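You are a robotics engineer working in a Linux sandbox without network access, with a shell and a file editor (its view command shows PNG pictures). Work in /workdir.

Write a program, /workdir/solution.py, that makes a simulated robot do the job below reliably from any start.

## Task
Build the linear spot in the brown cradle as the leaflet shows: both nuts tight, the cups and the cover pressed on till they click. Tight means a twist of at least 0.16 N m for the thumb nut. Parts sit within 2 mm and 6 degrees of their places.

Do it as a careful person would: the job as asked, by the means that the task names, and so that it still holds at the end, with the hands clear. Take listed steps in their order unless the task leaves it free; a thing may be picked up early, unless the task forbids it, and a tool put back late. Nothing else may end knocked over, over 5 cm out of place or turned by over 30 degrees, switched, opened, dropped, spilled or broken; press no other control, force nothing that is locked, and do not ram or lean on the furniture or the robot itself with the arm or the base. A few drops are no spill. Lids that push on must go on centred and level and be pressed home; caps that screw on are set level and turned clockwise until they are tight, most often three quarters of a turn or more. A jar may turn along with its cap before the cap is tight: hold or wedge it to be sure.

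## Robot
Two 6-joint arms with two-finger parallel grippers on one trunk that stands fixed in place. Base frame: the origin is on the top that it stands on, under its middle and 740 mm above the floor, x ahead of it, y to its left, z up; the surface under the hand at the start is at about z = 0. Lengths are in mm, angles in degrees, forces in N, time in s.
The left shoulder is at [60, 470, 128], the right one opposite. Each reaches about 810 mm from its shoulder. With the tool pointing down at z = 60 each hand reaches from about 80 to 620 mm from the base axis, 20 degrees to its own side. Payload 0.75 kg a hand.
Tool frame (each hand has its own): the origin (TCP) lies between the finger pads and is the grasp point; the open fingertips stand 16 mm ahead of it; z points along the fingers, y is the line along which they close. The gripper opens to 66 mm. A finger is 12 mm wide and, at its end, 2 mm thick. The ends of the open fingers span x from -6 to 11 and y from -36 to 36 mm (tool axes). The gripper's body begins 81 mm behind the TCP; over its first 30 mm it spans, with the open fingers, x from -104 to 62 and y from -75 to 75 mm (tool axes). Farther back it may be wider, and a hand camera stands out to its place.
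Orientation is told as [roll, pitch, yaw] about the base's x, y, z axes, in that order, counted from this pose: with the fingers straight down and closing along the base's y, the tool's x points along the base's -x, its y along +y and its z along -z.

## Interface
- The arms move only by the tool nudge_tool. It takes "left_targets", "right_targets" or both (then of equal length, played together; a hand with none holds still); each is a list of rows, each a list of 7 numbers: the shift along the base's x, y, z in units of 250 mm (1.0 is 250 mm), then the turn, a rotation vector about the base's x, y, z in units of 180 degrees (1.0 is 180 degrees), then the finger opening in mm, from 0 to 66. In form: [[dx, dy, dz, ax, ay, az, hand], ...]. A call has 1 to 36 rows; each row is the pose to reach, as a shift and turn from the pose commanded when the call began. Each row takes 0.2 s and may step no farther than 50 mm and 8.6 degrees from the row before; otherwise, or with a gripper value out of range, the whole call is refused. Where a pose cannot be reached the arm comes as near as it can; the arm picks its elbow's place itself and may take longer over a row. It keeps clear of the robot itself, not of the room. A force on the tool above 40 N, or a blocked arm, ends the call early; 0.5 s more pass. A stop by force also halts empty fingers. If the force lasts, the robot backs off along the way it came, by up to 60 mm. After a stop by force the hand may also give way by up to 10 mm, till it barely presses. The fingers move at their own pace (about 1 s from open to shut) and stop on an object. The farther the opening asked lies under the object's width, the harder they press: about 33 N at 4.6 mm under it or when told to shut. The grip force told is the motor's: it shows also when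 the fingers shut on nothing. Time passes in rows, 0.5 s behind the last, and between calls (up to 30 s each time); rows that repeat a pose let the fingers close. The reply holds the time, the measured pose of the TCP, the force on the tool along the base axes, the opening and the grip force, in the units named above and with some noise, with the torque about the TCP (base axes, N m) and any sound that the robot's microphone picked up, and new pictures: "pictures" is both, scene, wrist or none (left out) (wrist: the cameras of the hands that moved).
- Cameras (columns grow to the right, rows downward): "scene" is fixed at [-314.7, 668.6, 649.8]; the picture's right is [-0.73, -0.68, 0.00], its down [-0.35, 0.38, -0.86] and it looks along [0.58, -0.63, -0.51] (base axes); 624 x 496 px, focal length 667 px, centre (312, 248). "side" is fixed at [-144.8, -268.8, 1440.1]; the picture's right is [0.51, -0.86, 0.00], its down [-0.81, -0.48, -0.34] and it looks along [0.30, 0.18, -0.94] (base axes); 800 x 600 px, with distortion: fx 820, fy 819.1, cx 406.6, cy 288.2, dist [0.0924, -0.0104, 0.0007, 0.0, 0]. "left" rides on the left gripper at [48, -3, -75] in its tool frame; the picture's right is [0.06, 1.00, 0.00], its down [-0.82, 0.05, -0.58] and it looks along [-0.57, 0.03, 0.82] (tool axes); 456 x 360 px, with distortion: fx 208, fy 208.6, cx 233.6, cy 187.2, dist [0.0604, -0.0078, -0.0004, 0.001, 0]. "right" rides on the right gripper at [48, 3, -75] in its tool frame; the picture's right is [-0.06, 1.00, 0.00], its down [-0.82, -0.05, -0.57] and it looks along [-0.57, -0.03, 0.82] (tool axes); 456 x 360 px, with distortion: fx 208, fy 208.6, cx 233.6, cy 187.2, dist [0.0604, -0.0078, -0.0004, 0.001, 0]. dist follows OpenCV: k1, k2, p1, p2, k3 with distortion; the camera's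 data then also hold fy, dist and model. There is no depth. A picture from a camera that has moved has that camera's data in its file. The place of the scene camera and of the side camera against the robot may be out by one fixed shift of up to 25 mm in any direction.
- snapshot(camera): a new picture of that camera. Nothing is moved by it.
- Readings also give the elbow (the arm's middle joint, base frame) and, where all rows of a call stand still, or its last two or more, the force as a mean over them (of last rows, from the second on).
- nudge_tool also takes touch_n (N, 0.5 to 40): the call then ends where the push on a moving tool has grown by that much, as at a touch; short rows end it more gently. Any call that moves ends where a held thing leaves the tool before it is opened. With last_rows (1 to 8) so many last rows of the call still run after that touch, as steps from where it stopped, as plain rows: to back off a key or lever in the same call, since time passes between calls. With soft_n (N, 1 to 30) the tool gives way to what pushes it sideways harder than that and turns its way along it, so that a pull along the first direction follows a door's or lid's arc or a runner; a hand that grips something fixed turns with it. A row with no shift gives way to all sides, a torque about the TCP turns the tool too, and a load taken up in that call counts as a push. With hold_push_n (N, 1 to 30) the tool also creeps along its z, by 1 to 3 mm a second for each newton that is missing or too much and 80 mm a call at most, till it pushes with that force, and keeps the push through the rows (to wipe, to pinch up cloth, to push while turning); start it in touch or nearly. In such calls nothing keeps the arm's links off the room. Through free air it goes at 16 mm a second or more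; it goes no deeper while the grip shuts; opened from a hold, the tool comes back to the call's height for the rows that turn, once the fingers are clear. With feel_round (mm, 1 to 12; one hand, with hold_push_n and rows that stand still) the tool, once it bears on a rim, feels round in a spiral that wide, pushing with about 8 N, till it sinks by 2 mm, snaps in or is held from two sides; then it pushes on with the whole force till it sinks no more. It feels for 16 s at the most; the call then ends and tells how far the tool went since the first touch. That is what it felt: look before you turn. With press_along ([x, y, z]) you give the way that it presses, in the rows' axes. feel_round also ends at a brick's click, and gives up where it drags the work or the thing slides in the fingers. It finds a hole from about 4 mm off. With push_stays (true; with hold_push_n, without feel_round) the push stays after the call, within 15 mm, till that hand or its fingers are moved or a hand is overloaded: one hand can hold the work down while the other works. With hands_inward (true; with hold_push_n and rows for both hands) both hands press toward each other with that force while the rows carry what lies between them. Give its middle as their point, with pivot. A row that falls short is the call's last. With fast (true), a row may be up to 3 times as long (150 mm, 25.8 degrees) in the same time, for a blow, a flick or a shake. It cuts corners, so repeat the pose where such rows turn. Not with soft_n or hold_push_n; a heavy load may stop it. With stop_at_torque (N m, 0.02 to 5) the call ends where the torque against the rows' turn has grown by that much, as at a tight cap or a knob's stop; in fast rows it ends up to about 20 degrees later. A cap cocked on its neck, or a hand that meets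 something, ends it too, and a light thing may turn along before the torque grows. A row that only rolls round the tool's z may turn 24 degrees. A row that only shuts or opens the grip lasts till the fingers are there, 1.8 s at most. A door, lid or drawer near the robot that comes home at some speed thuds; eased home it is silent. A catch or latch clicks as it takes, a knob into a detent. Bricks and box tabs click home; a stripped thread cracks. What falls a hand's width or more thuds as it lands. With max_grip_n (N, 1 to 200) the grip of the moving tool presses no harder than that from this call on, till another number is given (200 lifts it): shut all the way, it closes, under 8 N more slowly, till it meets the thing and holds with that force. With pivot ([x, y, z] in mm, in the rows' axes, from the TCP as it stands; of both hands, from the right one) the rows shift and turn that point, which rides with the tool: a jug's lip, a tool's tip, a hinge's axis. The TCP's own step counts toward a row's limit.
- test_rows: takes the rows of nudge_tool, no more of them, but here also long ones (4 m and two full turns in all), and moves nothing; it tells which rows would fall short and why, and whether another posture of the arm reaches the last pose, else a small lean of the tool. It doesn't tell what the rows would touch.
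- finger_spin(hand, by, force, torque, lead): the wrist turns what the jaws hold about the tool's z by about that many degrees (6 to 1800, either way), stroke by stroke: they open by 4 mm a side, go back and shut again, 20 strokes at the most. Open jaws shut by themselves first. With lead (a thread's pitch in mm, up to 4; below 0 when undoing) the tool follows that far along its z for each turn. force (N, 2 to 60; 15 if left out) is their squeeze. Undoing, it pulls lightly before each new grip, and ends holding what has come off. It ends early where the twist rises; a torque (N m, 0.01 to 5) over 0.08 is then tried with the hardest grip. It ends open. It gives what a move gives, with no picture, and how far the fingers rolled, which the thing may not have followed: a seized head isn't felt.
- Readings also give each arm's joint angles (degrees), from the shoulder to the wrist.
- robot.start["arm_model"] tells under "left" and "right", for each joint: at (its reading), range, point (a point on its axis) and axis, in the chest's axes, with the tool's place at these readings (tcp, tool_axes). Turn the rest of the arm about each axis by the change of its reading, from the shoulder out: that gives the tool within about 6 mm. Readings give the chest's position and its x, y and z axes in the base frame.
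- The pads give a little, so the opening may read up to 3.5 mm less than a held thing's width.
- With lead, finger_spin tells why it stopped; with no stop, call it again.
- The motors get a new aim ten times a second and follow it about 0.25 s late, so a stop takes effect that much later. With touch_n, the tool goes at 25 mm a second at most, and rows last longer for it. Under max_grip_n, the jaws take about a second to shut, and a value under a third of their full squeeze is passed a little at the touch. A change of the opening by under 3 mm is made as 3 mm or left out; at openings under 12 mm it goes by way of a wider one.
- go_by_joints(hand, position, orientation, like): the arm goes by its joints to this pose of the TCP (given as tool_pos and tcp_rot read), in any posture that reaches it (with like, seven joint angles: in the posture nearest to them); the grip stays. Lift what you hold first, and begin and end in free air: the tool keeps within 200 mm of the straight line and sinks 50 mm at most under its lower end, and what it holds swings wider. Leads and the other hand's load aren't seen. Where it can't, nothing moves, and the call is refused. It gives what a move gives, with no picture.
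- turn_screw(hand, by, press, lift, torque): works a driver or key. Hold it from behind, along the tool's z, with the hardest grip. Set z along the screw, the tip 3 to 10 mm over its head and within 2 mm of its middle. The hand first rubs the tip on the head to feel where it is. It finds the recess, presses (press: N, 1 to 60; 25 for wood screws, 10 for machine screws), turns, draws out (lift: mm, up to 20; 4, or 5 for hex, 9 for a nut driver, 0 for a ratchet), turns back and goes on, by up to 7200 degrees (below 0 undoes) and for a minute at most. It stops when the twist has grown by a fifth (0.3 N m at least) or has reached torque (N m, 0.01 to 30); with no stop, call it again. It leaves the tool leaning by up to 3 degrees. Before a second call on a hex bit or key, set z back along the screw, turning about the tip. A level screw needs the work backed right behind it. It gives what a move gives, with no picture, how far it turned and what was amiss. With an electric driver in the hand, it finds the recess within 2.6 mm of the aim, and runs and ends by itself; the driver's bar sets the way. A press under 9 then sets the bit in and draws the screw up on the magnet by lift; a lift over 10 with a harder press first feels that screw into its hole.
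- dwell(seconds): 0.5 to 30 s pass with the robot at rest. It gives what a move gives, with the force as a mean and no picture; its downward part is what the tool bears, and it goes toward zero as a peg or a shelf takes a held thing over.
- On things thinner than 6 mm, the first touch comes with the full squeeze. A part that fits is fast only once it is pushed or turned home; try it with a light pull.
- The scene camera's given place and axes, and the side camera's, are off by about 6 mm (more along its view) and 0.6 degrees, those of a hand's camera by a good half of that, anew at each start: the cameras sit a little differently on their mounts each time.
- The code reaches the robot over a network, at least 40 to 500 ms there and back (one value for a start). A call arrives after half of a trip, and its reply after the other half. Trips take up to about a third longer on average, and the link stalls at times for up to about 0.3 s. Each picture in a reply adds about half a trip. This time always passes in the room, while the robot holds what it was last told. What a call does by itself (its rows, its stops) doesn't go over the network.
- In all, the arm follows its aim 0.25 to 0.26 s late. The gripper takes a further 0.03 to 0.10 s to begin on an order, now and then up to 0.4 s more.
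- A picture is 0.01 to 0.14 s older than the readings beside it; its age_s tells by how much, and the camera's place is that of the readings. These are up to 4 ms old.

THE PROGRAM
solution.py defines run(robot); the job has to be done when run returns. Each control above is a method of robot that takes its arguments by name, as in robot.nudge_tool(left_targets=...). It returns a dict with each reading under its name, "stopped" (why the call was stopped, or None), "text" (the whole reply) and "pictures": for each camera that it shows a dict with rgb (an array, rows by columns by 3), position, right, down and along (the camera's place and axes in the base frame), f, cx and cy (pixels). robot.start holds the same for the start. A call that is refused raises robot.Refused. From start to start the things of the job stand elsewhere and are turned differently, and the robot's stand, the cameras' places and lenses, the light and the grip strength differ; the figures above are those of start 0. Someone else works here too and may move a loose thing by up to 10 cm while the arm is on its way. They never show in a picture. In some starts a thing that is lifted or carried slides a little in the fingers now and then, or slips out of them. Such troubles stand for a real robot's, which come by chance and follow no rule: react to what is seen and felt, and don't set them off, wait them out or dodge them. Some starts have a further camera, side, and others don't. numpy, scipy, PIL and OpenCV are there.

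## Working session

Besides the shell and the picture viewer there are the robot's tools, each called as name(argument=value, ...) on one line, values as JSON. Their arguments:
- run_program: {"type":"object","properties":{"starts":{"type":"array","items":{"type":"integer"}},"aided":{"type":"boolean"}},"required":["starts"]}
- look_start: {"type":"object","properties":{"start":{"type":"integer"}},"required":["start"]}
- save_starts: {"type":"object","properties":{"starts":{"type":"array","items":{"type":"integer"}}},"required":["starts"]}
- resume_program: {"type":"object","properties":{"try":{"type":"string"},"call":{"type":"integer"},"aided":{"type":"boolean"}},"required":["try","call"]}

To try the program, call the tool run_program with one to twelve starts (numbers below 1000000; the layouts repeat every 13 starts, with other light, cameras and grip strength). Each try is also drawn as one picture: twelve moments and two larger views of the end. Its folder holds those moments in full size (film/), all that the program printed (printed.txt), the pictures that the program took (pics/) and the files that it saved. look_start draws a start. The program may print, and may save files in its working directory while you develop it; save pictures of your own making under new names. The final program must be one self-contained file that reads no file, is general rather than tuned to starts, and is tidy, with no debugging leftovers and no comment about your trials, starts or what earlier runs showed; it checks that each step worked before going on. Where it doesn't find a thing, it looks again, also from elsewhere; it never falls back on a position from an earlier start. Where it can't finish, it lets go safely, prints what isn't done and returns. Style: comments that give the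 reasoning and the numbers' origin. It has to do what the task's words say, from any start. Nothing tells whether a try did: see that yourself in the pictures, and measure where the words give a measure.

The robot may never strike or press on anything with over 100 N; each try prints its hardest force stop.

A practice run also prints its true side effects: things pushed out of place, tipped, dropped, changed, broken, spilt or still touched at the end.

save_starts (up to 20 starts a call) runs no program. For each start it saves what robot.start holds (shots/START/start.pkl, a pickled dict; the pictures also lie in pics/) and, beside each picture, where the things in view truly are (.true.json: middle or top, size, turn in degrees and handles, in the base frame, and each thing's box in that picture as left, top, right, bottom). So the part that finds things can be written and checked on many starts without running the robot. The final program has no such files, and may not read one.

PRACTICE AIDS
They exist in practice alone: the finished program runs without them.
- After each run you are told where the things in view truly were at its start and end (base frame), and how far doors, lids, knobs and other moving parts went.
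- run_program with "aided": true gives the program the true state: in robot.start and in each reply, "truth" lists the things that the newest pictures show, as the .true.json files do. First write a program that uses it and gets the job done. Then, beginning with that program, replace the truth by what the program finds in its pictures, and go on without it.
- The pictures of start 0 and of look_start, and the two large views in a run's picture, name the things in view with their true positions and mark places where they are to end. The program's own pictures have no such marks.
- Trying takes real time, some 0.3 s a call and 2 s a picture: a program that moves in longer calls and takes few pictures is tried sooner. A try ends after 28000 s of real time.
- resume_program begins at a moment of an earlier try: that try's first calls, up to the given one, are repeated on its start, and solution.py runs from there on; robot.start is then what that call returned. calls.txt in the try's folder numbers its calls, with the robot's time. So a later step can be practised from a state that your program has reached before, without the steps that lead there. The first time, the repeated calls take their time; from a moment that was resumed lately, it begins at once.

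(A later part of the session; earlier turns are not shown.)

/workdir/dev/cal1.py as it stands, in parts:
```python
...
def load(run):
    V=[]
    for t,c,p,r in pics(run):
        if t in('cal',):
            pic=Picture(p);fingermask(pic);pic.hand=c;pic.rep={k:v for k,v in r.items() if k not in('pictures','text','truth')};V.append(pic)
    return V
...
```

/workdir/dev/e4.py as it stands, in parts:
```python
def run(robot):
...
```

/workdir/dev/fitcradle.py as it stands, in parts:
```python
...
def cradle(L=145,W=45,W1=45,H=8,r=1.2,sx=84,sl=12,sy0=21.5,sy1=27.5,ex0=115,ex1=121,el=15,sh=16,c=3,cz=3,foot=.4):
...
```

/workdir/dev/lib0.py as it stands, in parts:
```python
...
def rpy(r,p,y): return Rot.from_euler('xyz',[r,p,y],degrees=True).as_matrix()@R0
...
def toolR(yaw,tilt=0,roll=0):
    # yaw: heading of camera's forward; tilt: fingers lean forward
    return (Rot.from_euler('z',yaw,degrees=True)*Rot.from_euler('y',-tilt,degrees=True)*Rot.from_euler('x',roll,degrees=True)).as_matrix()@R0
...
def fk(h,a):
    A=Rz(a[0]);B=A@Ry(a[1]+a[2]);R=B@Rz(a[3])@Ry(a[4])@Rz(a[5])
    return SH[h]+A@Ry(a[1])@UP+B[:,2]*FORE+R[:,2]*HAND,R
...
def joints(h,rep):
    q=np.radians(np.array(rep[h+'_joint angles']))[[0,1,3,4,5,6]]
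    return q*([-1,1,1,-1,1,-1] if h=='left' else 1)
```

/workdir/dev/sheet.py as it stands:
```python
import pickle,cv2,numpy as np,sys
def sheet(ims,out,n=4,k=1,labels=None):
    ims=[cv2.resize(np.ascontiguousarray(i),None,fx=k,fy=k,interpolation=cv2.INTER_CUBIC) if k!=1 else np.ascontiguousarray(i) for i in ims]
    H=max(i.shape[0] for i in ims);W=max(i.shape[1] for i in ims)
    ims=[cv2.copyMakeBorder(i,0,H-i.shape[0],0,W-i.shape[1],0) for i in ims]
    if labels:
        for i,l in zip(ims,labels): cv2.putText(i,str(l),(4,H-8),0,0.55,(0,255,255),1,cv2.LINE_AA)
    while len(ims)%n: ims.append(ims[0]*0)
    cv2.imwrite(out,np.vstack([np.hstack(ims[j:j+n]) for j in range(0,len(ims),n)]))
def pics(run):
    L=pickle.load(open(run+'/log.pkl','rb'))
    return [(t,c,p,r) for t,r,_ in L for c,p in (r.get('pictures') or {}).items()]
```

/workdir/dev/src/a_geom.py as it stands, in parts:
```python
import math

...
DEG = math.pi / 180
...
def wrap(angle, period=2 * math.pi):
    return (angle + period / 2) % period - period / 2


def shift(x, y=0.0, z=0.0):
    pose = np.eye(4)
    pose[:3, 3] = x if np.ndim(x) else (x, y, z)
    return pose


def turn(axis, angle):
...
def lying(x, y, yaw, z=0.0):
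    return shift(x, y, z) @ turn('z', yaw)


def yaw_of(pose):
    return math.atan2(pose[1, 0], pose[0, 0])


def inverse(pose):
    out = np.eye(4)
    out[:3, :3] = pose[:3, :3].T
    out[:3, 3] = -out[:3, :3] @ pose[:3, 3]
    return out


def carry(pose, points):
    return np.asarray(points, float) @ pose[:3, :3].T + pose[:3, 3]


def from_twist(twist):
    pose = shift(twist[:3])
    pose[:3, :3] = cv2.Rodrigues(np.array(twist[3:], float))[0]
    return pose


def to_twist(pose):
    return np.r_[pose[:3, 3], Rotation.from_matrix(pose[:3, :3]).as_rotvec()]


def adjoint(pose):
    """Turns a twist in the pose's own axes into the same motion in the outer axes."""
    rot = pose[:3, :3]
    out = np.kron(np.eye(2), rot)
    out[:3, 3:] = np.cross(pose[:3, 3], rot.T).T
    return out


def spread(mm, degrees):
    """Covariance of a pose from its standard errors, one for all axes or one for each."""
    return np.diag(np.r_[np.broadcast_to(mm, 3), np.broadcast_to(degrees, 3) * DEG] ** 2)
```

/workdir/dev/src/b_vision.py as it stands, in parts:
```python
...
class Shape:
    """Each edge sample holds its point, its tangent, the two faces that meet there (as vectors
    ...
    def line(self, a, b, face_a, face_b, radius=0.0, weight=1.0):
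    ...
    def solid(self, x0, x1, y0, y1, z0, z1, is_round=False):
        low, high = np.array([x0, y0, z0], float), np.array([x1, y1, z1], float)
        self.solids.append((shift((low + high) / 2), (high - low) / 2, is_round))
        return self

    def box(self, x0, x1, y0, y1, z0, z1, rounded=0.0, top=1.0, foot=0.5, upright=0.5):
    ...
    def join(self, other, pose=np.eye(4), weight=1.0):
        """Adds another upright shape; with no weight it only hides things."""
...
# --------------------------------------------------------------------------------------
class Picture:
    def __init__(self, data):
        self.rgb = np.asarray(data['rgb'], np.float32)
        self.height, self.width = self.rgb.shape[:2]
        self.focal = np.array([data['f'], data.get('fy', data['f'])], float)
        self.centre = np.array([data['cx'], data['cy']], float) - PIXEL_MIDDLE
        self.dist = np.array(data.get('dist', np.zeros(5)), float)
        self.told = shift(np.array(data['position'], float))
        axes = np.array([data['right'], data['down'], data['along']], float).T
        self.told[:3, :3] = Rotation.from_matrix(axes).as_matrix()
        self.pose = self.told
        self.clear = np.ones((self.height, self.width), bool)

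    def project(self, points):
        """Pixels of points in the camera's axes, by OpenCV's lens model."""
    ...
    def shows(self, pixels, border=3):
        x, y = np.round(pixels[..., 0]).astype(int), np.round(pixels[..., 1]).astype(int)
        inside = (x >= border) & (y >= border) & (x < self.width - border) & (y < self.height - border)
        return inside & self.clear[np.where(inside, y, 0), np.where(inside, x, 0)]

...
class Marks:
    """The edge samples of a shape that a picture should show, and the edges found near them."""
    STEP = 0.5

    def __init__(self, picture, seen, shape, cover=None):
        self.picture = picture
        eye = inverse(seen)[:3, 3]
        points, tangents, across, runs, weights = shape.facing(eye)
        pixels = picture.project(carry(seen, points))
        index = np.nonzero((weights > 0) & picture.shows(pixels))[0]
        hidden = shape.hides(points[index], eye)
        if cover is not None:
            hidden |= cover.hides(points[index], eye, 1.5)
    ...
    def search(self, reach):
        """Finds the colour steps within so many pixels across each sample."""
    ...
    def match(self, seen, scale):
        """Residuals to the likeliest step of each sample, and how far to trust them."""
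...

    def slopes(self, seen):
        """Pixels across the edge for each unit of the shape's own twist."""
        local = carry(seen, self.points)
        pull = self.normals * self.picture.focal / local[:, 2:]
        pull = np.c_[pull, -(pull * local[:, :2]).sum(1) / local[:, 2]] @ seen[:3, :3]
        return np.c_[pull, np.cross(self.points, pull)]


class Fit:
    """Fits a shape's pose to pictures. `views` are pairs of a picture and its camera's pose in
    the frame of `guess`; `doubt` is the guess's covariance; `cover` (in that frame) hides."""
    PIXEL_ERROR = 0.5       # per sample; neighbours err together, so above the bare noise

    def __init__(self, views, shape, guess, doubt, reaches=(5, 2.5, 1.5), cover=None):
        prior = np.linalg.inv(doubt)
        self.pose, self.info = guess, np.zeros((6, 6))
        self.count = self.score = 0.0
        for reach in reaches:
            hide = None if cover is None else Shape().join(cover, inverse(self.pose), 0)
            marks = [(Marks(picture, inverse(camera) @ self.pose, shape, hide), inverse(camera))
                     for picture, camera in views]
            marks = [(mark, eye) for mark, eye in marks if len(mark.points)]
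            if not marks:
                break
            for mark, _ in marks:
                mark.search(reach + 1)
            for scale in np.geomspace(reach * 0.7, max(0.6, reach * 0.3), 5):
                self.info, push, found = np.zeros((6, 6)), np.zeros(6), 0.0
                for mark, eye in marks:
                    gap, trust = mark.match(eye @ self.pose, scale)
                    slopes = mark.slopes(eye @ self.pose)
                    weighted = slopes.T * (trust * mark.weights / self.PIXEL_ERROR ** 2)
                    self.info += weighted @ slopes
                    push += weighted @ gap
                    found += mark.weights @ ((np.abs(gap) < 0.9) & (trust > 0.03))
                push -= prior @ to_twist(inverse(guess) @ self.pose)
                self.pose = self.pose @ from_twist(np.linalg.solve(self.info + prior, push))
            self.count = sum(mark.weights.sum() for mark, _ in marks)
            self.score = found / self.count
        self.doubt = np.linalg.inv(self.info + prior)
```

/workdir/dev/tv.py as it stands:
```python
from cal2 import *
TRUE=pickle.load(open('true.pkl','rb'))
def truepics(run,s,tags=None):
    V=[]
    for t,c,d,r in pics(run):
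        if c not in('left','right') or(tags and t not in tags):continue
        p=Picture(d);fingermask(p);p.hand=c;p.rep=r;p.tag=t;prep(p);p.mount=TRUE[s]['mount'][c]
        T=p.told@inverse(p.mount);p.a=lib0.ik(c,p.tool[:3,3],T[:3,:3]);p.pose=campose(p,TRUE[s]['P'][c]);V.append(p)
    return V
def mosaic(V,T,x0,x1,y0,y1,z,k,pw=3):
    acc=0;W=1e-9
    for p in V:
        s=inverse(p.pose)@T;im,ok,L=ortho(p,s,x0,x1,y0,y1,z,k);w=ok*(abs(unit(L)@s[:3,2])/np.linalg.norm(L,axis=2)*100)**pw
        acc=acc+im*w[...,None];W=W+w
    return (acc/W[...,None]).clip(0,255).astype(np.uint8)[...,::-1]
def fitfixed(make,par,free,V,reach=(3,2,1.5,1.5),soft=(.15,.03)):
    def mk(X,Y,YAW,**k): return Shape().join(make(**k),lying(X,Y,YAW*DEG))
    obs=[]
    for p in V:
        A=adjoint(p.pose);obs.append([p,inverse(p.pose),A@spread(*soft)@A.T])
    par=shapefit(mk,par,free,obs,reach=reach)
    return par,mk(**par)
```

View /workdir/dev/v/a.png

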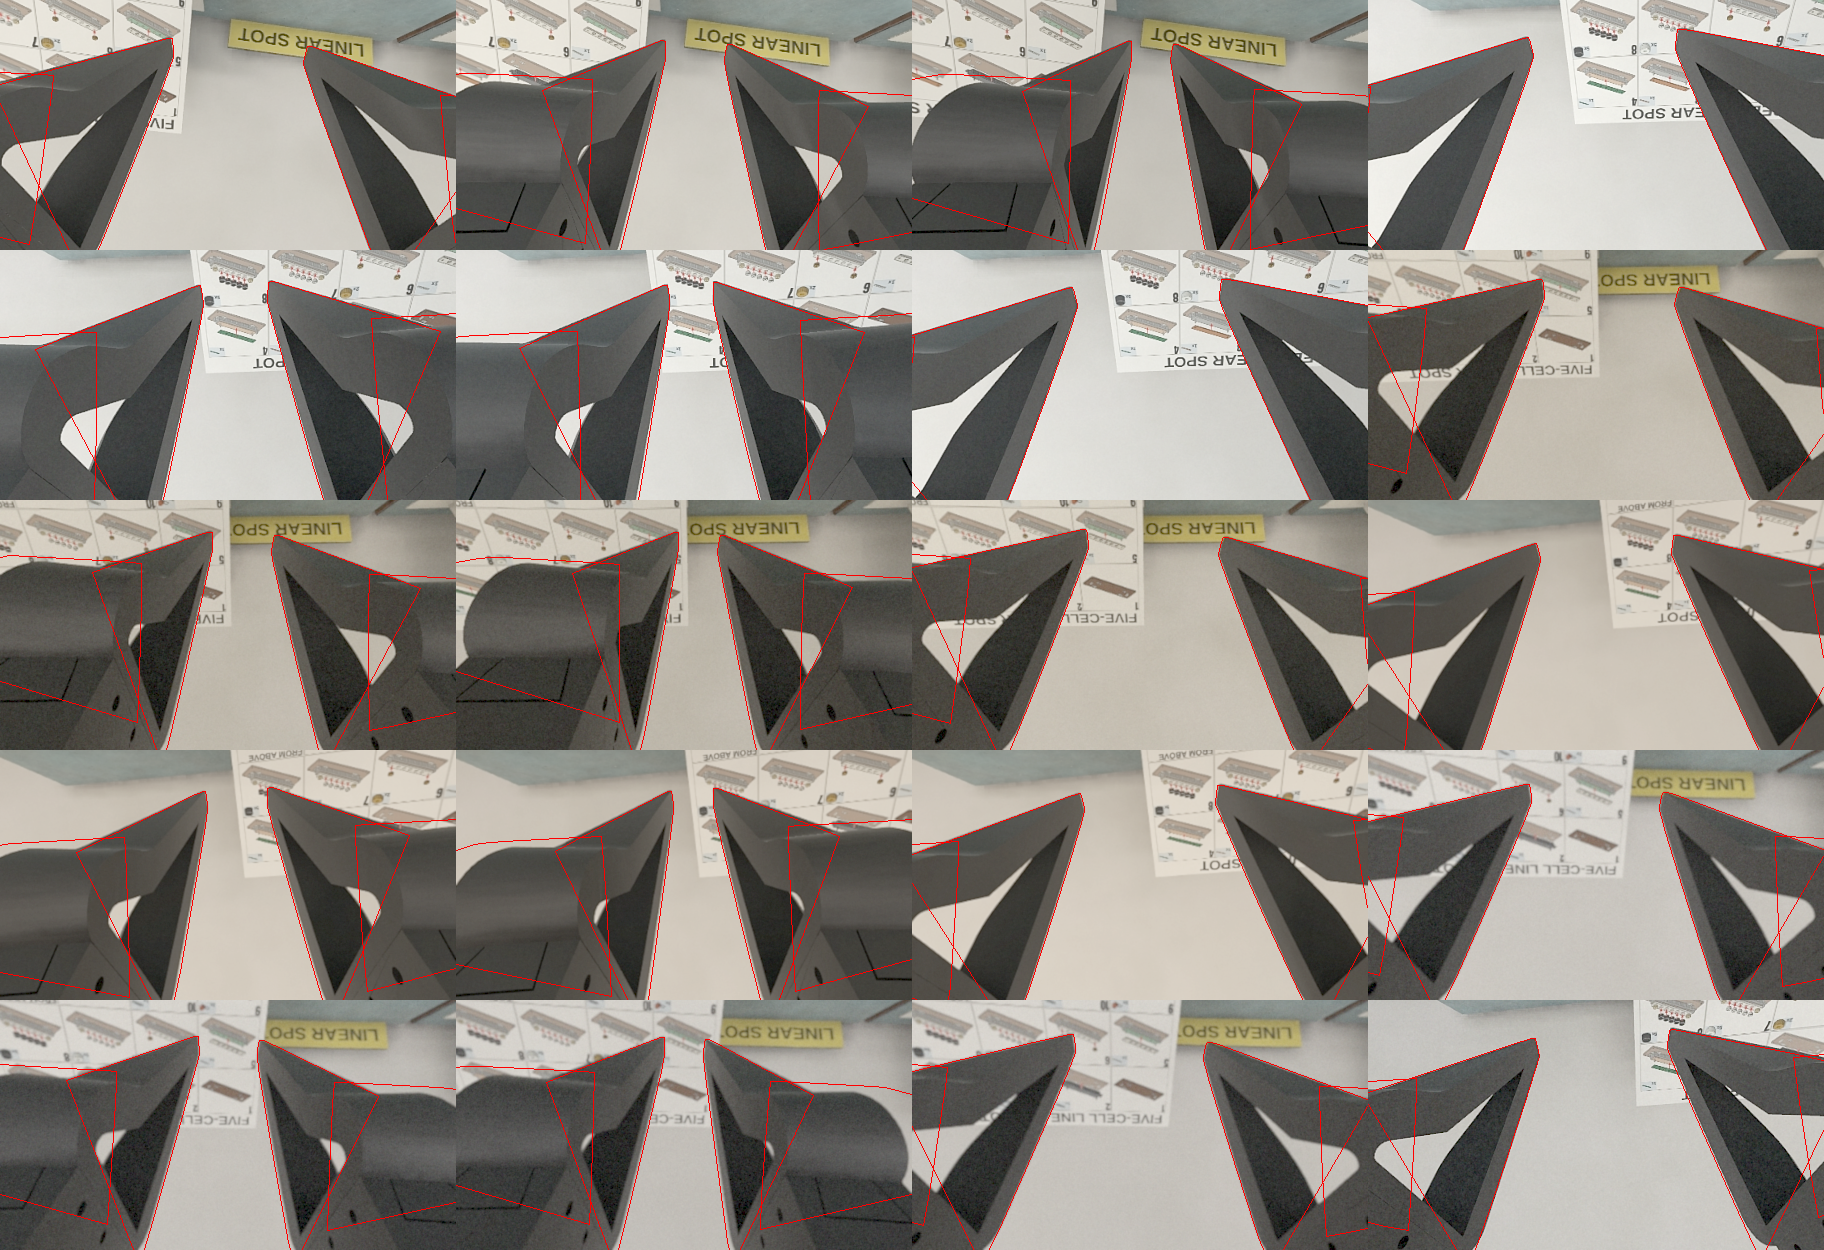

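```bash
cd /workdir/dev
cat > t.py <<'E'
from dv import *
np.set_printoptions(suppress=True,linewidth=170,precision=2)
for s in range(13):
    d=pickle.load(open(f'../shots/{s}/start.pkl','rb'));o=[]
    for h in('left','right'):
        T=shift(np.array(d[h+'_tool_pos']));T[:3,:3]=lib0.rpy(*d[h+'_tcp_rot']);p=Picture(d['pictures'][h]);M=inverse(T)@p.told
        a=lib0.joints(h,d)
        o+=[M[:3,3],Rotation.from_matrix(M[:3,:3]).as_euler('xyz',degrees=True),np.linalg.norm(lib0.fk(h,a)[0]-T[:3,3]).round(1)]
    print(s,*o,p.focal,d['chest position'],list(d['pictures']))
E
OMP_NUM_THREADS=1 python t.py
```

```text
0 [ 47.39  -3.29 -73.62] [-35.12   0.01  86.53] 0.3 [ 47.27   3.02 -75.71] [-35.09   0.01  93.39] 0.5 [208.  208.6] [-0.0, -0.2, 127.9] ['scene', 'right', 'left', 'side']
1 [ 49.15  -2.5  -73.54] [-35.14  -0.03  86.58] 0.4 [ 48.65   2.59 -75.1 ] [-35.17  -0.01  93.47] 0.3 [208.  208.6] [0.1, 0.1, 128.0] ['scene', 'right', 'left', 'side']
2 [ 47.65  -1.83 -73.52] [-35.22   0.06  86.51] 0.2 [ 48.02   3.54 -75.29] [-35.15  -0.01  93.47] 0.3 [208.  208.6] [-0.0, 0.1, 128.0] ['scene', 'right', 'left', 'side']
3 [ 47.5   -3.45 -73.32] [-35.15  -0.07  86.51] 0.8 [ 47.74   2.58 -75.09] [-35.18  -0.11  93.43] 0.2 [208.  208.6] [-0.1, -0.1, 128.1] ['scene', 'right', 'left', 'side']
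4 [ 48.2   -2.29 -73.89] [-35.13  -0.13  86.55] 0.5 [ 48.25   3.26 -75.38] [-35.07  -0.07  93.41] 0.3 [208.  208.6] [0.0, -0.1, 127.8] ['scene', 'right', 'left', 'side']
5 [ 47.2   -3.01 -73.52] [-35.2    0.1   86.53] 0.2 [ 47.5    3.01 -75.01] [-35.1    0.07  93.43] 0.3 [208.  208.6] [-0.2, 0.1, 127.9] ['scene', 'right', 'left', 'side']
6 [ 48.69  -3.96 -73.21] [-35.09   0.01  86.58] 0.3 [ 47.91   2.21 -75.26] [-35.08  -0.01  93.4 ] 0.5 [208.  208.6] [0.1, -0.1, 128.1] ['scene', 'right', 'left', 'side']
7 [ 49.08  -2.6  -73.16] [-35.08   0.02  86.57] 0.3 [ 48.53   2.55 -75.38] [-35.11   0.01  93.42] 0.4 [208.  208.6] [-0.1, 0.0, 127.9] ['scene', 'right', 'left', 'side']
8 [ 48.1   -2.   -73.59] [-35.04   0.06  86.55] 0.4 [ 48.17   3.39 -75.31] [-35.04   0.07  93.4 ] 0.2 [208.  208.6] [0.0, 0.0, 127.8] ['scene', 'right', 'left', 'side']
9 [ 48.79  -3.08 -73.51] [-35.09  -0.13  86.55] 0.2 [ 48.35   2.53 -75.37] [-35.03  -0.08  93.36] 0.2 [208.  208.6] [-0.2, -0.0, 128.1] ['scene', 'right', 'left', 'side']
10 [ 48.99  -3.41 -73.5 ] [-35.1    0.01  86.6 ] 0.8 [ 48.11   2.43 -75.25] [-35.11  -0.01  93.5 ] 0.3 [208.  208.6] [-0.2, -0.0, 127.9] ['scene', 'right', 'left', 'side']
11 [ 47.89  -1.86 -73.66] [-35.1    0.    86.62] 0.2 [ 48.36   3.04 -74.91] [-35.19  -0.04  93.42] 0.5 [208.  208.6] [-0.2, -0.1, 127.9] ['scene', 'right', 'left', 'side']
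12 [ 47.85  -1.94 -73.65] [-35.05  -0.03  86.58] 0.5 [ 48.26   3.58 -75.48] [-35.09  -0.03  93.41] 0.2 [208.  208.6] [0.1, 0.1, 128.1] ['scene', 'right', 'left', 'side']
```

```bash
cd /workdir/dev && python - <<'E'
s=open('src/b_vision.py').read()
s=s.replace("""        self.centre = np.array([data['cx'], data['cy']], float) - PIXEL_MIDDLE
""","""        self.centre = np.array([data['cx'], data['cy']], float) - 0.5       # to array indices
""")
open('src/b_vision.py','w').write(s)
E
cat > src/c_arm.py <<'E'


# --------------------------------------------------------------------------------------
# The arm's geometry. Link lengths are those that reproduce the pose readings from the joint
# readings. The true arm differs from the read one by 18 constant errors, fitted anew in each run.
# --------------------------------------------------------------------------------------
UPPER_ARM, FOREARM, HAND = np.array([59.55, 0.0, 300.0]), 300.0, 199.75
LINKS = (('z', shift(0)), ('y', shift(0)), ('y', shift(UPPER_ARM)),
         ('z', shift(0)), ('y', shift(0, 0, FOREARM)), ('z', shift(0, 0, HAND)))
FINGERS_DOWN = np.diag([-1.0, 1.0, -1.0, 1.0])
# Standard errors before any picture: shoulder pose, joint zeros, camera mount (task's figures).
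ARM_DOUBT = np.r_[2, 2, 3, np.array([0.4, 0.4, 0.2, 1, 1, 1, 3, 3, 3]) * DEG, 4, 4, 4, [0.3 * DEG] * 3]

# A finger's outline, triangulated from the hand's camera (tool axes; y from the pad outward).
BLADE = np.array([(7.3, 2.2, 17.3), (7.3, 0.2, 17.3), (-2.3, 0.2, 16.5), (-20, 4.7, -40),
                  (-26, 6.3, -60), (25, 8, -50), (21, 21, -40)])
KNUCKLE = np.array([(20.5, 12, -36), (20.5, 45, -36), (25, 8, -50), (-26, 6.3, -60), (-26, 90, -60)])


class Kinematics:
    def __init__(self, side, start):
        self.side = side
        self.sign = 1 if side == 'left' else -1
        self.shoulder = np.array([60.0, 470.0 * self.sign, 128.0])
        self.errors = np.zeros(18)
        self.mount = inverse(self.read_pose(start)) @ Picture(start['pictures'][side]).told

    def read_pose(self, reply):
        pose = shift(np.array(reply[self.side + '_tool_pos'], float))
        pose[:3, :3] = Rotation.from_euler('xyz', reply[self.side + '_tcp_rot'], degrees=True).as_matrix()
        return pose @ FINGERS_DOWN

    def read_angles(self, reply):
        """The third reading is a dummy joint; the left arm counts its upright axes backward."""
        angles = np.array(reply[self.side + '_joint angles'], float)[[0, 1, 3, 4, 5, 6]] * DEG
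        return angles * [-self.sign, 1, 1, -self.sign, 1, -self.sign]

    def chain(self, angles, true=True):
        """The frames of the six joints; the last is the tool's."""
        pose, frames = shift(self.shoulder), []
        if true:
            pose, angles = pose @ from_twist(self.errors[:6]), angles + self.errors[6:12]
        for (axis, link), angle in zip(LINKS, angles):
            pose = pose @ link @ turn(axis, angle)
            frames.append(pose)
        return frames

    def angles_for(self, tool, true=True):
        """Joint readings at which the tool has that pose, elbow up."""
        base = shift(self.shoulder) @ from_twist(self.errors[:6] * true)
        tool = inverse(base) @ tool
        wrist = carry(tool, (0, 0, -HAND))
        upper, crook = np.linalg.norm(UPPER_ARM), math.atan2(UPPER_ARM[0], UPPER_ARM[2])
        bend = math.acos(np.clip((wrist @ wrist - upper ** 2 - FOREARM ** 2) / (2 * upper * FOREARM), -1, 1))
        waist = math.atan2(wrist[1], wrist[0])
        lean = (math.atan2(math.hypot(*wrist[:2]), wrist[2]) - crook
                - math.atan2(FOREARM * math.sin(bend), upper + FOREARM * math.cos(bend)))
        rest = inverse(turn('z', waist) @ turn('y', lean + bend + crook)) @ tool
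        angles = np.array([waist, lean, bend + crook, math.atan2(rest[1, 2], rest[0, 2]),
                           math.acos(np.clip(rest[2, 2], -1, 1)), math.atan2(rest[2, 1], -rest[2, 0])])
        return wrap(angles - self.errors[6:12] * true)

    def true_tool(self, read, angles):
        """Joint readings are coarse, so they only give the correction to the finer pose reading."""
        return read @ inverse(self.chain(angles, False)[-1]) @ self.chain(angles)[-1]

    def camera_on_tool(self):
        return self.mount @ from_twist(self.errors[12:])

    def camera_motions(self, angles):
        """The twist of the hand's camera (base axes) for a unit of each of the 18 errors."""
        frames = self.chain(angles)
        joints = [adjoint(frame)[:, 5 if axis == 'z' else 4] for frame, (axis, _) in zip(frames, LINKS)]
        return np.c_[adjoint(shift(self.shoulder)), np.array(joints).T,
                     adjoint(frames[-1] @ self.camera_on_tool())]


class HandPicture(Picture):
    """A picture by a hand's camera. It keeps the readings, so that its pose follows the calibration."""

    def __init__(self, arm, reply):
        super().__init__(reply['pictures'][arm.side])
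        self.arm, self.angles = arm, arm.read_angles(reply)
        self.opening = reply[arm.side + '_grip_width']
        self.read = arm.read_pose(reply)
        self.read[:3, :3] = (self.told @ inverse(arm.mount))[:3, :3]        # told with more digits
        self.place()
        self.mask_fingers(14)

    def place(self):
        self.tool = self.arm.true_tool(self.read, self.angles)
        self.pose = self.tool @ self.arm.camera_on_tool()

    def mask_fingers(self, margin=2):
        covered = np.zeros((self.height, self.width), np.uint8)
        part = np.linspace(0, 1, 8)[:, None, None, None]        # the lens bends straight edges
        for sign in (1, -1):
            for corners in (BLADE, KNUCKLE):
                corners = (corners + (0, self.opening / 2, 0)) * (1, sign, 1)
                points = (corners[:, None] * part + corners[None] * (1 - part)).reshape(-1, 3)
                points = carry(inverse(self.arm.camera_on_tool()), points)
                pixels = np.round(self.project(points[points[:, 2] > 5.1])).astype(np.int32)
                cv2.fillConvexPoly(covered, cv2.convexHull(pixels), 1)
        self.clear = cv2.dilate(covered, disc(margin)) == 0
E
python - <<'E'
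s=open('/workdir/dev/src/b_vision.py').read()
s=s.replace("""class Picture:
""","""def disc(radius):
    return cv2.getStructuringElement(cv2.MORPH_ELLIPSE, (2 * radius + 1,) * 2)


class Picture:
""")
s=s.replace("""    def slopes(self, seen):""","""    def evidence(self, seen, scale):
        \"\"\"Normal equations for the shape's twist, and the weight of the samples that fit.\"\"\"
        gap, trust = self.match(seen, scale)
        slopes = self.slopes(seen)
        weighted = slopes.T * (trust * self.weights / self.PIXEL_ERROR ** 2)
        return weighted @ slopes, weighted @ gap, self.weights @ ((np.abs(gap) < 0.9) & (trust > 0.03))

    def slopes(self, seen):""")
s=s.replace("""    STEP = 0.5
""","""    STEP = 0.5
    PIXEL_ERROR = 0.5       # per sample; neighbours err together, so above the bare noise
""")
s=s.replace("""    PIXEL_ERROR = 0.5       # per sample; neighbours err together, so above the bare noise

    def __init__(self, views""","""
    def __init__(self, views""")
a=s.index("                self.info, push, found = np.zeros((6, 6))");b=s.index("                push -= prior")
s=s[:a]+"""                self.info, push, found = map(sum, zip(*(mark.evidence(eye @ self.pose, scale)
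                                                        for mark, eye in marks)))
"""+s[b:]
open('/workdir/dev/src/b_vision.py','w').write(s)
E
cat > src/d_parts.py <<'E'


# --------------------------------------------------------------------------------------
# The parts. Sizes were measured in close pictures. Each frame has its origin at the middle of
# the underside and its x along the part.
# --------------------------------------------------------------------------------------
PLATE_TOP = 10.0


def cradle_shape():
    """The plate's bevel blurs its outline; the stops and the printed letters are sharp."""
    shape = Shape().box(-145, 145, -40, 50, 0, PLATE_TOP, 2.0, top=0.15, foot=0, upright=0)

    def stop(half, inner, outer):
        block = Shape().line((-half, outer, 18), (half, outer, 18), (0, -6, 0), (0, 0, -8))
        for x in (-half, half):
            block.line((x, inner, 18), (x, outer, 18), (-x, 0, 0), (0, 0, -8))
        return block.solid(-half, half, inner, outer, PLATE_TOP, 18)

    for angle in (0, math.pi):
        shape.join(stop(14, 115.5, 121.5), turn('z', angle + math.pi / 2))
        for x in (-85, 85):
            shape.join(stop(12, 20.5, 26.5), turn('z', angle) @ shift(x))
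    for x in (69.02, 61.19, 57.78, 51.86, 48.40, 30.49, 9.18, -11.64, -48.02, -56.53, -64.35):
        for side in (-0.92, 0.92):
            shape.line((x + side, 37, PLATE_TOP), (x + side, 45.8, PLATE_TOP), (-2 * side, 0, 0), (4 * side, 0, 0), 0, 0.5)
    bars = {45.8: ((64, 70), (42.5, 49), (-54.3, -47.5), (-62.3, -56), (-70.2, -64)),
            37.0: ((42.7, 49), (-15.5, -8), (-54, -47.5), (3.5, 9.5), (25, 31), (-32.5, -27))}
    for y, spans in bars.items():
        inward = 1.5 * np.sign(41.4 - y)
        for x0, x1 in spans:
            shape.line((x0, y, PLATE_TOP), (x1, y, PLATE_TOP), (0, inward, 0), (0, -3 * inward, 0))
    return shape


CRADLE = cradle_shape()
PLATE = Shape().box(-145, 145, -40, 50, 0, PLATE_TOP, 2.0, top=1.0, foot=1.0, upright=0)
E
cat > src/e_calib.py <<'E'


# --------------------------------------------------------------------------------------
# Calibration: the cradle is screwed down and lies level, so pictures of it from many postures
# give both its place and each arm's errors.
# --------------------------------------------------------------------------------------
def brownness(picture):
    """0 to 1. Wood is red over green by 0.3 and more in the logarithm, the table below zero."""
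    red, green, blue = cv2.split(cv2.GaussianBlur(picture.rgb, (0, 0), 0.8) + 5)
    warm = np.clip((np.log(red / green) - 0.12) / 0.15, 0, 1)
    return warm * np.clip((green / blue - 0.9) * 10, 0, 1) * (green / blue < 1.9)


class Calibration:
    def __init__(self, arms, cradle):
        self.arms, self.cradle, self.pictures = arms, cradle, []

    def plate_only(self, picture):
        """The picture reduced to the plate's patch, without stops, letters and thin rails."""
        patch = (brownness(picture) > 0.5).astype(np.uint8)
        outlines = cv2.findContours(cv2.morphologyEx(patch, cv2.MORPH_CLOSE, disc(2)),
                                    cv2.RETR_EXTERNAL, cv2.CHAIN_APPROX_SIMPLE)[0]
        cv2.drawContours(patch, outlines, -1, 1, -1)
        patch = cv2.morphologyEx(patch, cv2.MORPH_OPEN, disc(8)).astype(np.float32)
        plain = copy.copy(picture)
        plain.rgb = np.dstack([cv2.GaussianBlur(patch, (0, 0), 1.0) * 200] * 3)
        return plain

    def solve(self, rough=False):
        """Uncalibrated, the cradle is up to 30 pixels off. The rough pass brings its outline
        within the 4 pixels in which a fine edge is not mistaken for its neighbour."""
        if rough:
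            self.refine([self.plate_only(picture) for picture in self.pictures], PLATE, (40, 20, 10, 5))
        for picture in self.pictures:
            picture.place()
            picture.mask_fingers(4)
        return self.refine(self.pictures, CRADLE, (4, 2.5, 1.5, 1.5))

    def refine(self, pictures, shape, reaches):
        """Gauss-Newton on all errors and the cradle's x, y and yaw. Gives the share of edges found."""
        weak = np.r_[ARM_DOUBT, ARM_DOUBT, 100, 100, 1] ** -2.0
        for reach in reaches:
            marks = []
            for picture in pictures:
                picture.place()
                marks.append(Marks(picture, inverse(picture.pose) @ self.cradle, shape))
            marks = [mark for mark in marks if len(mark.points)]
            for mark in marks:
                mark.search(reach + 1)
            for scale in np.geomspace(reach * 0.7, max(0.6, reach * 0.3), 4):
                normal = np.diag(weak)
                pull = -weak * np.r_[self.arms[0].errors, self.arms[1].errors, 0, 0, 0]
                found = 0.0
                for mark in marks:
                    picture = mark.picture
                    picture.place()
                    info, push, fitting = mark.evidence(inverse(picture.pose) @ self.cradle, scale)
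                    # A picture is no better than its pose reading, however many edges it shows.
                    at_tool = adjoint(inverse(self.cradle) @ picture.tool)
                    soften = np.linalg.inv(np.eye(6) + info @ at_tool @ spread(0.12, 0.03) @ at_tool.T)
                    slopes = np.zeros((6, 39))
                    first = 18 * self.arms.index(picture.arm)
                    slopes[:, first:first + 18] = -adjoint(inverse(self.cradle)) @ picture.arm.camera_motions(picture.angles)
                    slopes[[0, 1, 5], [36, 37, 38]] = 1
                    normal += slopes.T @ soften @ info @ slopes
                    pull += slopes.T @ soften @ push
                    found += fitting
                step = np.linalg.solve(normal, pull)
                self.arms[0].errors += step[:18]
                self.arms[1].errors += step[18:36]
                self.cradle = self.cradle @ lying(*step[36:])
        self.doubt = np.linalg.inv(normal)
        for picture in pictures:
            picture.place()
        return found / max(1.0, sum(mark.weights.sum() for mark in marks))
E
sed -i 's/^import math$/import copy\nimport math/' src/a_geom.py
cat > tcal.py <<'E'
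from tv import *
import time
def truetool(s,h,a):
    P=TRUE[s]['P'][h];ex=[np.eye(4)]*6;ex[0]=from_twist(P['base']*[1,1,1,DEG,DEG,DEG]);T=frames(h,a+DEG*P['off'],ex)[1]
    return T,T@shift(P['mount'][:3])@TRUE[s]['mount'][h]@from_twist(np.r_[0,0,0,P['mount'][3:]*DEG])
def compare(s,cal,C):
    out=[]
    for arm in cal.arms:
        E=[]
        for k,pts in enumerate([[(340,arm.sign*y,50) for y in(0,100)],[(100,arm.sign*200,10),(550,arm.sign*400,10),(300,arm.sign*550,10)]]):
            e=[]
            for p in pts:
              for yaw in(-90,0,90):
                T=shift(p);T[:3,:3]=lib0.toolR(yaw,0);a=arm.angles_for(T);t,c=truetool(s,arm.side,a)
                e.append(to_twist(inverse(arm.chain(a)[-1])@cal.cradle@inverse(C)@t))
            e=np.array(e);E+=[abs(e[:,:2]).max(),abs(e[:,2]).max(),abs(e[:,3:]).max()/DEG]
        out+=E+[abs(arm.camera_on_tool()-inverse(t)@c)[:3,3].max()]
    return np.array(out)
if __name__=='__main__':
  rng=np.random.default_rng(0)
  print(TRUE[0].keys())
  for s,C0 in((0,(329.5,-12.7,89.8)),(5,(391,-54,92)),(7,(384,40,92))):
    L=pickle.load(open(f'../runs/006_start{s}/log.pkl','rb'));start=pickle.load(open(f'../shots/{s}/start.pkl','rb'))
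    V=truepics(f'../runs/006_start{s}',s,('cal',));C=Fit([(p,p.pose) for p in V],PLATE,lying(C0[0],C0[1],C0[2]*DEG),spread((20,20,.001),(.001,.001,5)),(20,10,4)).pose
    C=Fit([(p,p.pose) for p in V],CRADLE,C,spread((20,20,.001),(.001,.001,5)),(4,2,1.5)).pose;print(s,C[:3,3],yaw_of(C)/DEG)
    for n in(36,12,12,12,8,8,8):
        arms=[Kinematics(h,start) for h in('left','right')];cal=Calibration(arms,C@lying(*rng.normal(size=2)*10,rng.normal()*3*DEG))
        for arm in arms:
            R=[r for t,r,_ in L if t=='cal' and arm.side in r['pictures']]
            cal.pictures+=[HandPicture(arm,R[i]) for i in rng.permutation(len(R))[:n]]
        t=time.time();sc=cal.solve(True);print(n,round(sc,2),compare(s,cal,C),round(time.time()-t,1))
E
OMP_NUM_THREADS=1 python tcal.py
```

```text
dict_keys(['P', 'poses', 'C', 'mount'])
0 [329.51 -12.72  -0.  ] 89.80186128867969
36 0.99 [0.09 0.23 0.07 0.16 0.8  0.07 0.26 0.09 0.19 0.04 0.25 0.62 0.06 0.17] 3.0
12 0.97 [0.15 0.34 0.09 0.54 1.   0.12 0.16 0.17 0.33 0.06 0.59 0.52 0.1  0.28] 0.9
12 0.98 [0.18 0.29 0.05 0.51 1.17 0.2  0.27 0.22 0.43 0.08 0.35 1.08 0.1  0.37] 0.9
12 0.99 [0.21 0.47 0.13 0.27 1.73 0.28 0.43 0.09 0.11 0.07 0.87 0.68 0.1  0.13] 0.9
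8 0.96 [0.09 0.44 0.08 0.24 1.57 0.3  0.38 0.16 0.08 0.08 0.26 0.3  0.09 0.13] 0.7
8 0.99 [0.23 0.17 0.07 0.69 0.92 0.21 0.41 0.27 0.19 0.07 0.68 1.07 0.21 0.39] 0.6
8 0.99 [0.17 0.34 0.09 0.31 1.   0.1  0.37 0.25 0.22 0.12 0.7  0.71 0.21 0.4 ] 0.6
5 [377.4  -59.82  -0.  ] 90.09816367978297
36 0.99 [0.39 0.05 0.45 0.28 2.19 0.49 0.17 0.39 0.4  0.48 0.23 2.2  0.53 0.32] 2.7
12 0.99 [0.16 0.27 0.55 0.64 2.97 0.65 0.25 0.38 0.07 0.49 0.77 2.99 0.63 0.35] 0.9
12 0.98 [0.48 0.27 0.4  0.57 2.11 0.42 0.33 0.28 0.17 0.27 0.79 1.65 0.36 0.28] 0.9
12 0.99 [0.41 0.53 0.34 0.23 1.91 0.37 0.77 0.18 0.04 0.33 0.32 1.78 0.39 0.43] 0.9
8 0.99 [0.84 0.45 0.52 1.82 2.03 0.53 0.66 0.43 0.16 0.49 0.76 3.56 0.69 0.23] 0.6
8 0.98 [0.82 0.35 0.51 1.3  2.18 0.53 0.77 0.6  0.27 0.25 1.   2.77 0.44 0.4 ] 0.6
8 0.98 [0.58 0.52 0.24 0.58 1.35 0.27 0.86 0.62 0.46 0.46 0.47 2.25 0.54 0.44] 0.6
7 [379.06  38.88  -0.  ] 90.17729715231901
36 0.97 [0.59 0.18 0.74 0.36 3.31 0.79 0.18 0.03 0.06 0.23 0.5  2.04 0.35 0.19] 2.7
12 0.97 [0.21 0.08 0.26 0.54 1.16 0.26 0.16 0.25 0.38 0.18 0.39 1.81 0.25 0.3 ] 0.9
12 0.97 [0.72 0.26 0.55 0.54 2.21 0.58 0.65 0.26 0.11 0.22 0.9  2.29 0.45 0.52] 0.9
12 0.97 [0.1  0.14 0.16 0.57 0.35 0.14 0.14 0.19 0.06 0.26 0.34 1.92 0.35 0.21] 0.9
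8 0.98 [0.33 0.87 0.2  0.72 0.6  0.23 0.61 0.1  0.59 0.25 0.98 1.67 0.35 0.56] 0.6
8 0.97 [0.47 0.94 0.54 2.11 2.91 0.57 0.95 0.16 0.04 0.29 0.47 2.24 0.43 0.07] 0.6
8 0.97 [0.39 0.35 0.45 0.28 2.04 0.46 0.74 0.16 0.01 0.14 0.38 1.54 0.32 0.22] 0.6
```

```bash
cd /workdir/dev && cat ba.py | head -70; python - <<'E'
import pickle,numpy as np
np.set_printoptions(suppress=True,precision=2,linewidth=150)
T=pickle.load(open('true.pkl','rb'))
for s in T:
    for h in('left','right'):print(s,h,T[s]['P'][h])
E
```

```text
from cal2 import *
def back(p,px,z,pose):
    n=cv2.undistortPoints(px.reshape(-1,1,2).astype(np.float64),np.array([[p.focal[0],0,p.centre[0]],[0,p.focal[1],p.centre[1]],[0,0,1]]),p.dist).reshape(-1,2)
    d=np.c_[n,np.ones(len(n))]@pose[:3,:3].T
    return pose[:3,3]+d*((z-pose[2,3])/d[:,2:3])
def features(V,C,H):
    F=[];Ci=inverse(C)
    cand=[]
    for i,p in enumerate(V):
        p.g=p.rgb.mean(2);g=p.g
        dog=cv2.GaussianBlur(g,(0,0),1.)-cv2.GaussianBlur(g,(0,0),3)
        s=cv2.GaussianBlur(p.rgb,(0,0),1.5)+3;hp=cv2.GaussianBlur(g,(0,0),2.5)
        grad=np.hypot(cv2.Sobel(hp,-1,1,0),cv2.Sobel(hp,-1,0,1))/8
        tab=cv2.erode(((s[...,0]/s[...,1]<1.02)&(s[...,2]/s[...,1]>.88)&(grad<3)&p.clear&(s[...,1]>55)).astype(np.uint8),np.ones((19,19)))>0
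        e=cv2.cornerMinEigenVal(dog,5)
        pk=(e==cv2.dilate(e,np.ones((9,9))))
        y,x=np.nonzero(pk&(e>.25)&p.clear);px=np.c_[x,y].astype(float)
        X=back(p,px,0,p.pose);XH=back(p,px,H,p.pose);l=carry(Ci,XH)
        for k in range(len(px)):
            if not(12<x[k]<444 and 12<y[k]<348):continue
            d=np.linalg.norm(X[k]-p.pose[:3,3]);q=abs(p.pose[2,3])/d**2
            if abs(l[k,0])<72 and 37<l[k,1]<46: cand.append((q,i,XH[k],1))
            elif tab[y[k],x[k]] and 0<X[k,0]<540 and abs(X[k,1])<500 and d<330 and (p.pose[:3,:3].T@(X[k]-p.pose[:3,3]))[2]>0 and (abs(l[k,0])>160 or abs(l[k,1]-5)>60): cand.append((q,i,X[k],0))
    for q,i,X,t in sorted(cand,key=lambda c:-c[0]):
        if all(np.linalg.norm(X-f[1])>(7 if t else 12) for f in F):F.append([i,X,t,V[i].project(carry(inverse(V[i].pose),X))])
    return F
def matches(V,F,R):
    obs=[];off=np.dstack(np.meshgrid(np.arange(-6,7.),np.arange(-6,7.)))
    for n,(i,X,t,uv0) in enumerate(F):
        ref=V[i];X=back(ref,uv0,X[2],ref.pose)[0];mine=[]
        for j,p in enumerate(V):
            if j==i:continue
            uv=p.project(carry(inverse(p.pose),X));d=np.linalg.norm(X-p.pose[:3,3])
            if d>380 or not p.shows(uv+np.array([(0,0),(9,9),(-9,9),(9,-9),(-9,-9)]),8).all():continue
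            c=np.round(uv).astype(int)
            T=0
            for o in((-.3,-.3),(.3,.3),(-.3,.3),(.3,-.3)):
                T=T+ref.sample(ref.project(carry(inverse(ref.pose),back(p,uv+off+o,X[2],p.pose))).reshape(13,13,2),ref.g)/4
            T=cv2.GaussianBlur(T,(0,0),.7);I=cv2.GaussianBlur(p.g,(0,0),.7)[max(0,c[1]-6-R):c[1]+7+R,max(0,c[0]-6-R):c[0]+7+R]
            if I.shape!=(13+2*R,13+2*R):continue
            m=cv2.matchTemplate(I,T.astype(np.float32),cv2.TM_CCOEFF_NORMED);y,x=np.unravel_index(m.argmax(),m.shape)
            if m[y,x]<.8 or min(x,y)==0 or max(x,y)==2*R:continue
            gx,gy=(m[y,x+1]-m[y,x-1])/2,(m[y+1,x]-m[y-1,x])/2
            Hs=-np.array([[m[y,x+1]+m[y,x-1]-2*m[y,x],0],[0,m[y+1,x]+m[y-1,x]-2*m[y,x]]],float);Hs[0,1]=Hs[1,0]=-(m[y+1,x+1]+m[y-1,x-1]-m[y+1,x-1]-m[y-1,x+1])/4
            if np.linalg.eigvalsh(Hs)[0]<.05:continue
            mine.append((n,j,c+(x-R,y-R)+np.linalg.solve(Hs,(gx,gy))))
        if len(mine)>=2:obs+=mine+[(n,i,uv0)]
    return obs
def bundle(V,F,obs,groups,P0,q,H,its=6,sig=.25,middle=False):
    n=sum(GROUPS[g] for g in groups);hs=('left','right')
    th={h:np.concatenate([P0[h].get(g,np.zeros(GROUPS[g])) for g in groups]) for h in hs}
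    def un(x):
        o={};i=0
        for g in groups:o[g]=x[i:i+GROUPS[g]];i+=GROUPS[g]
        return o
    sd=np.concatenate([np.broadcast_to(SD[g],GROUPS[g]) for g in groups])
    nv,nf=len(V),len(F);N=2*n+6*nv+2*nf+3;X=np.array([f[1] for f in F]);tx=np.array([f[2] for f in F]);cen=np.zeros(2)
    by=[[o for o in obs if o[1]==j] for j in range(nv)]
    for it in range(its):
        A=np.zeros((N,N));b=np.zeros(N);allr=[];dev=[];cost=0
        A[-2,-2]=A[-1,-1]=(1 if middle else 1e6)
        for k,h in enumerate(hs):
            i=np.arange(k*n,k*n+n);A[i,i]+=1/sd**2;b[i]-=th[h]/sd**2;cost+=((th[h]/sd)**2).sum()
        i=np.arange(2*n+6*nv,N-2);A[i,i]+=1e-4
        X[:,2]=tx*H
        for j,p in enumerate(V):
            iv=np.arange(2*n+6*j,2*n+6*j+6);k=hs.index(p.hand);mi=inverse(p.mount)
            K=campose(p,un(th[p.hand]))@mi;Ki=inverse(K);e=to_twist(Ki@p.pose@mi);dev.append(e)
            Jt=np.array([to_twist(Ki@campose(p,un(th[p.hand]+1e-4*d))@mi)/1e-4 for d in np.eye(n)]).T
            J=np.c_[-Jt,adjoint(p.mount)];i=np.r_[np.arange(k*n,k*n+n),iv];Wq=np.linalg.inv(spread(*q))
0 left {'off': array([ 1.05,  0.22, -0.29, -3.85,  0.07, -2.29]), 'mount': array([ 3.4 , -2.97, -1.24,  0.42, -0.07, -0.08]), 'base': array([ 0.14,  1.  , -0.04, -0.22, -0.03,  0.03])}
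0 right {'off': array([ 0.13,  0.1 , -0.45, -1.07,  1.23,  1.79]), 'mount': array([-2.9 , -0.96,  4.74,  0.07, -0.09,  0.01]), 'base': array([ 0.05, -0.92, -0.96, -0.04,  0.08,  0.  ])}
5 left {'off': array([ 0.44,  0.37, -0.52, -1.2 ,  1.69,  3.74]), 'mount': array([ 0.25, -3.84, -3.09,  0.07, -0.32, -0.04]), 'base': array([ 0.08,  0.76, -0.76,  0.  , -0.08,  0.01])}
5 right {'off': array([-0.2 , -0.54, -0.07,  0.91,  0.64,  2.11]), 'mount': array([ 2.84, -2.46, -0.91,  0.08,  0.3 ,  0.32]), 'base': array([ 0.03, -0.81,  0.26, -0.07,  0.57, -0.01])}
7 left {'off': array([ 0.52, -0.07, -0.59, -1.07,  1.55,  2.01]), 'mount': array([ 3.75,  2.89, -3.8 , -0.14, -0.16, -0.1 ]), 'base': array([ 0.14, -1.13, -1.56, -0.07,  0.29,  0.01])}
7 right {'off': array([ 1.23,  0.11, -0.69, -3.6 ,  0.73,  5.92]), 'mount': array([ 1.39, -1.05, -4.43,  0.07,  0.22,  0.38]), 'base': array([ 0.01,  1.24, -1.18, -0.4 , -0.01,  0.03])}
```

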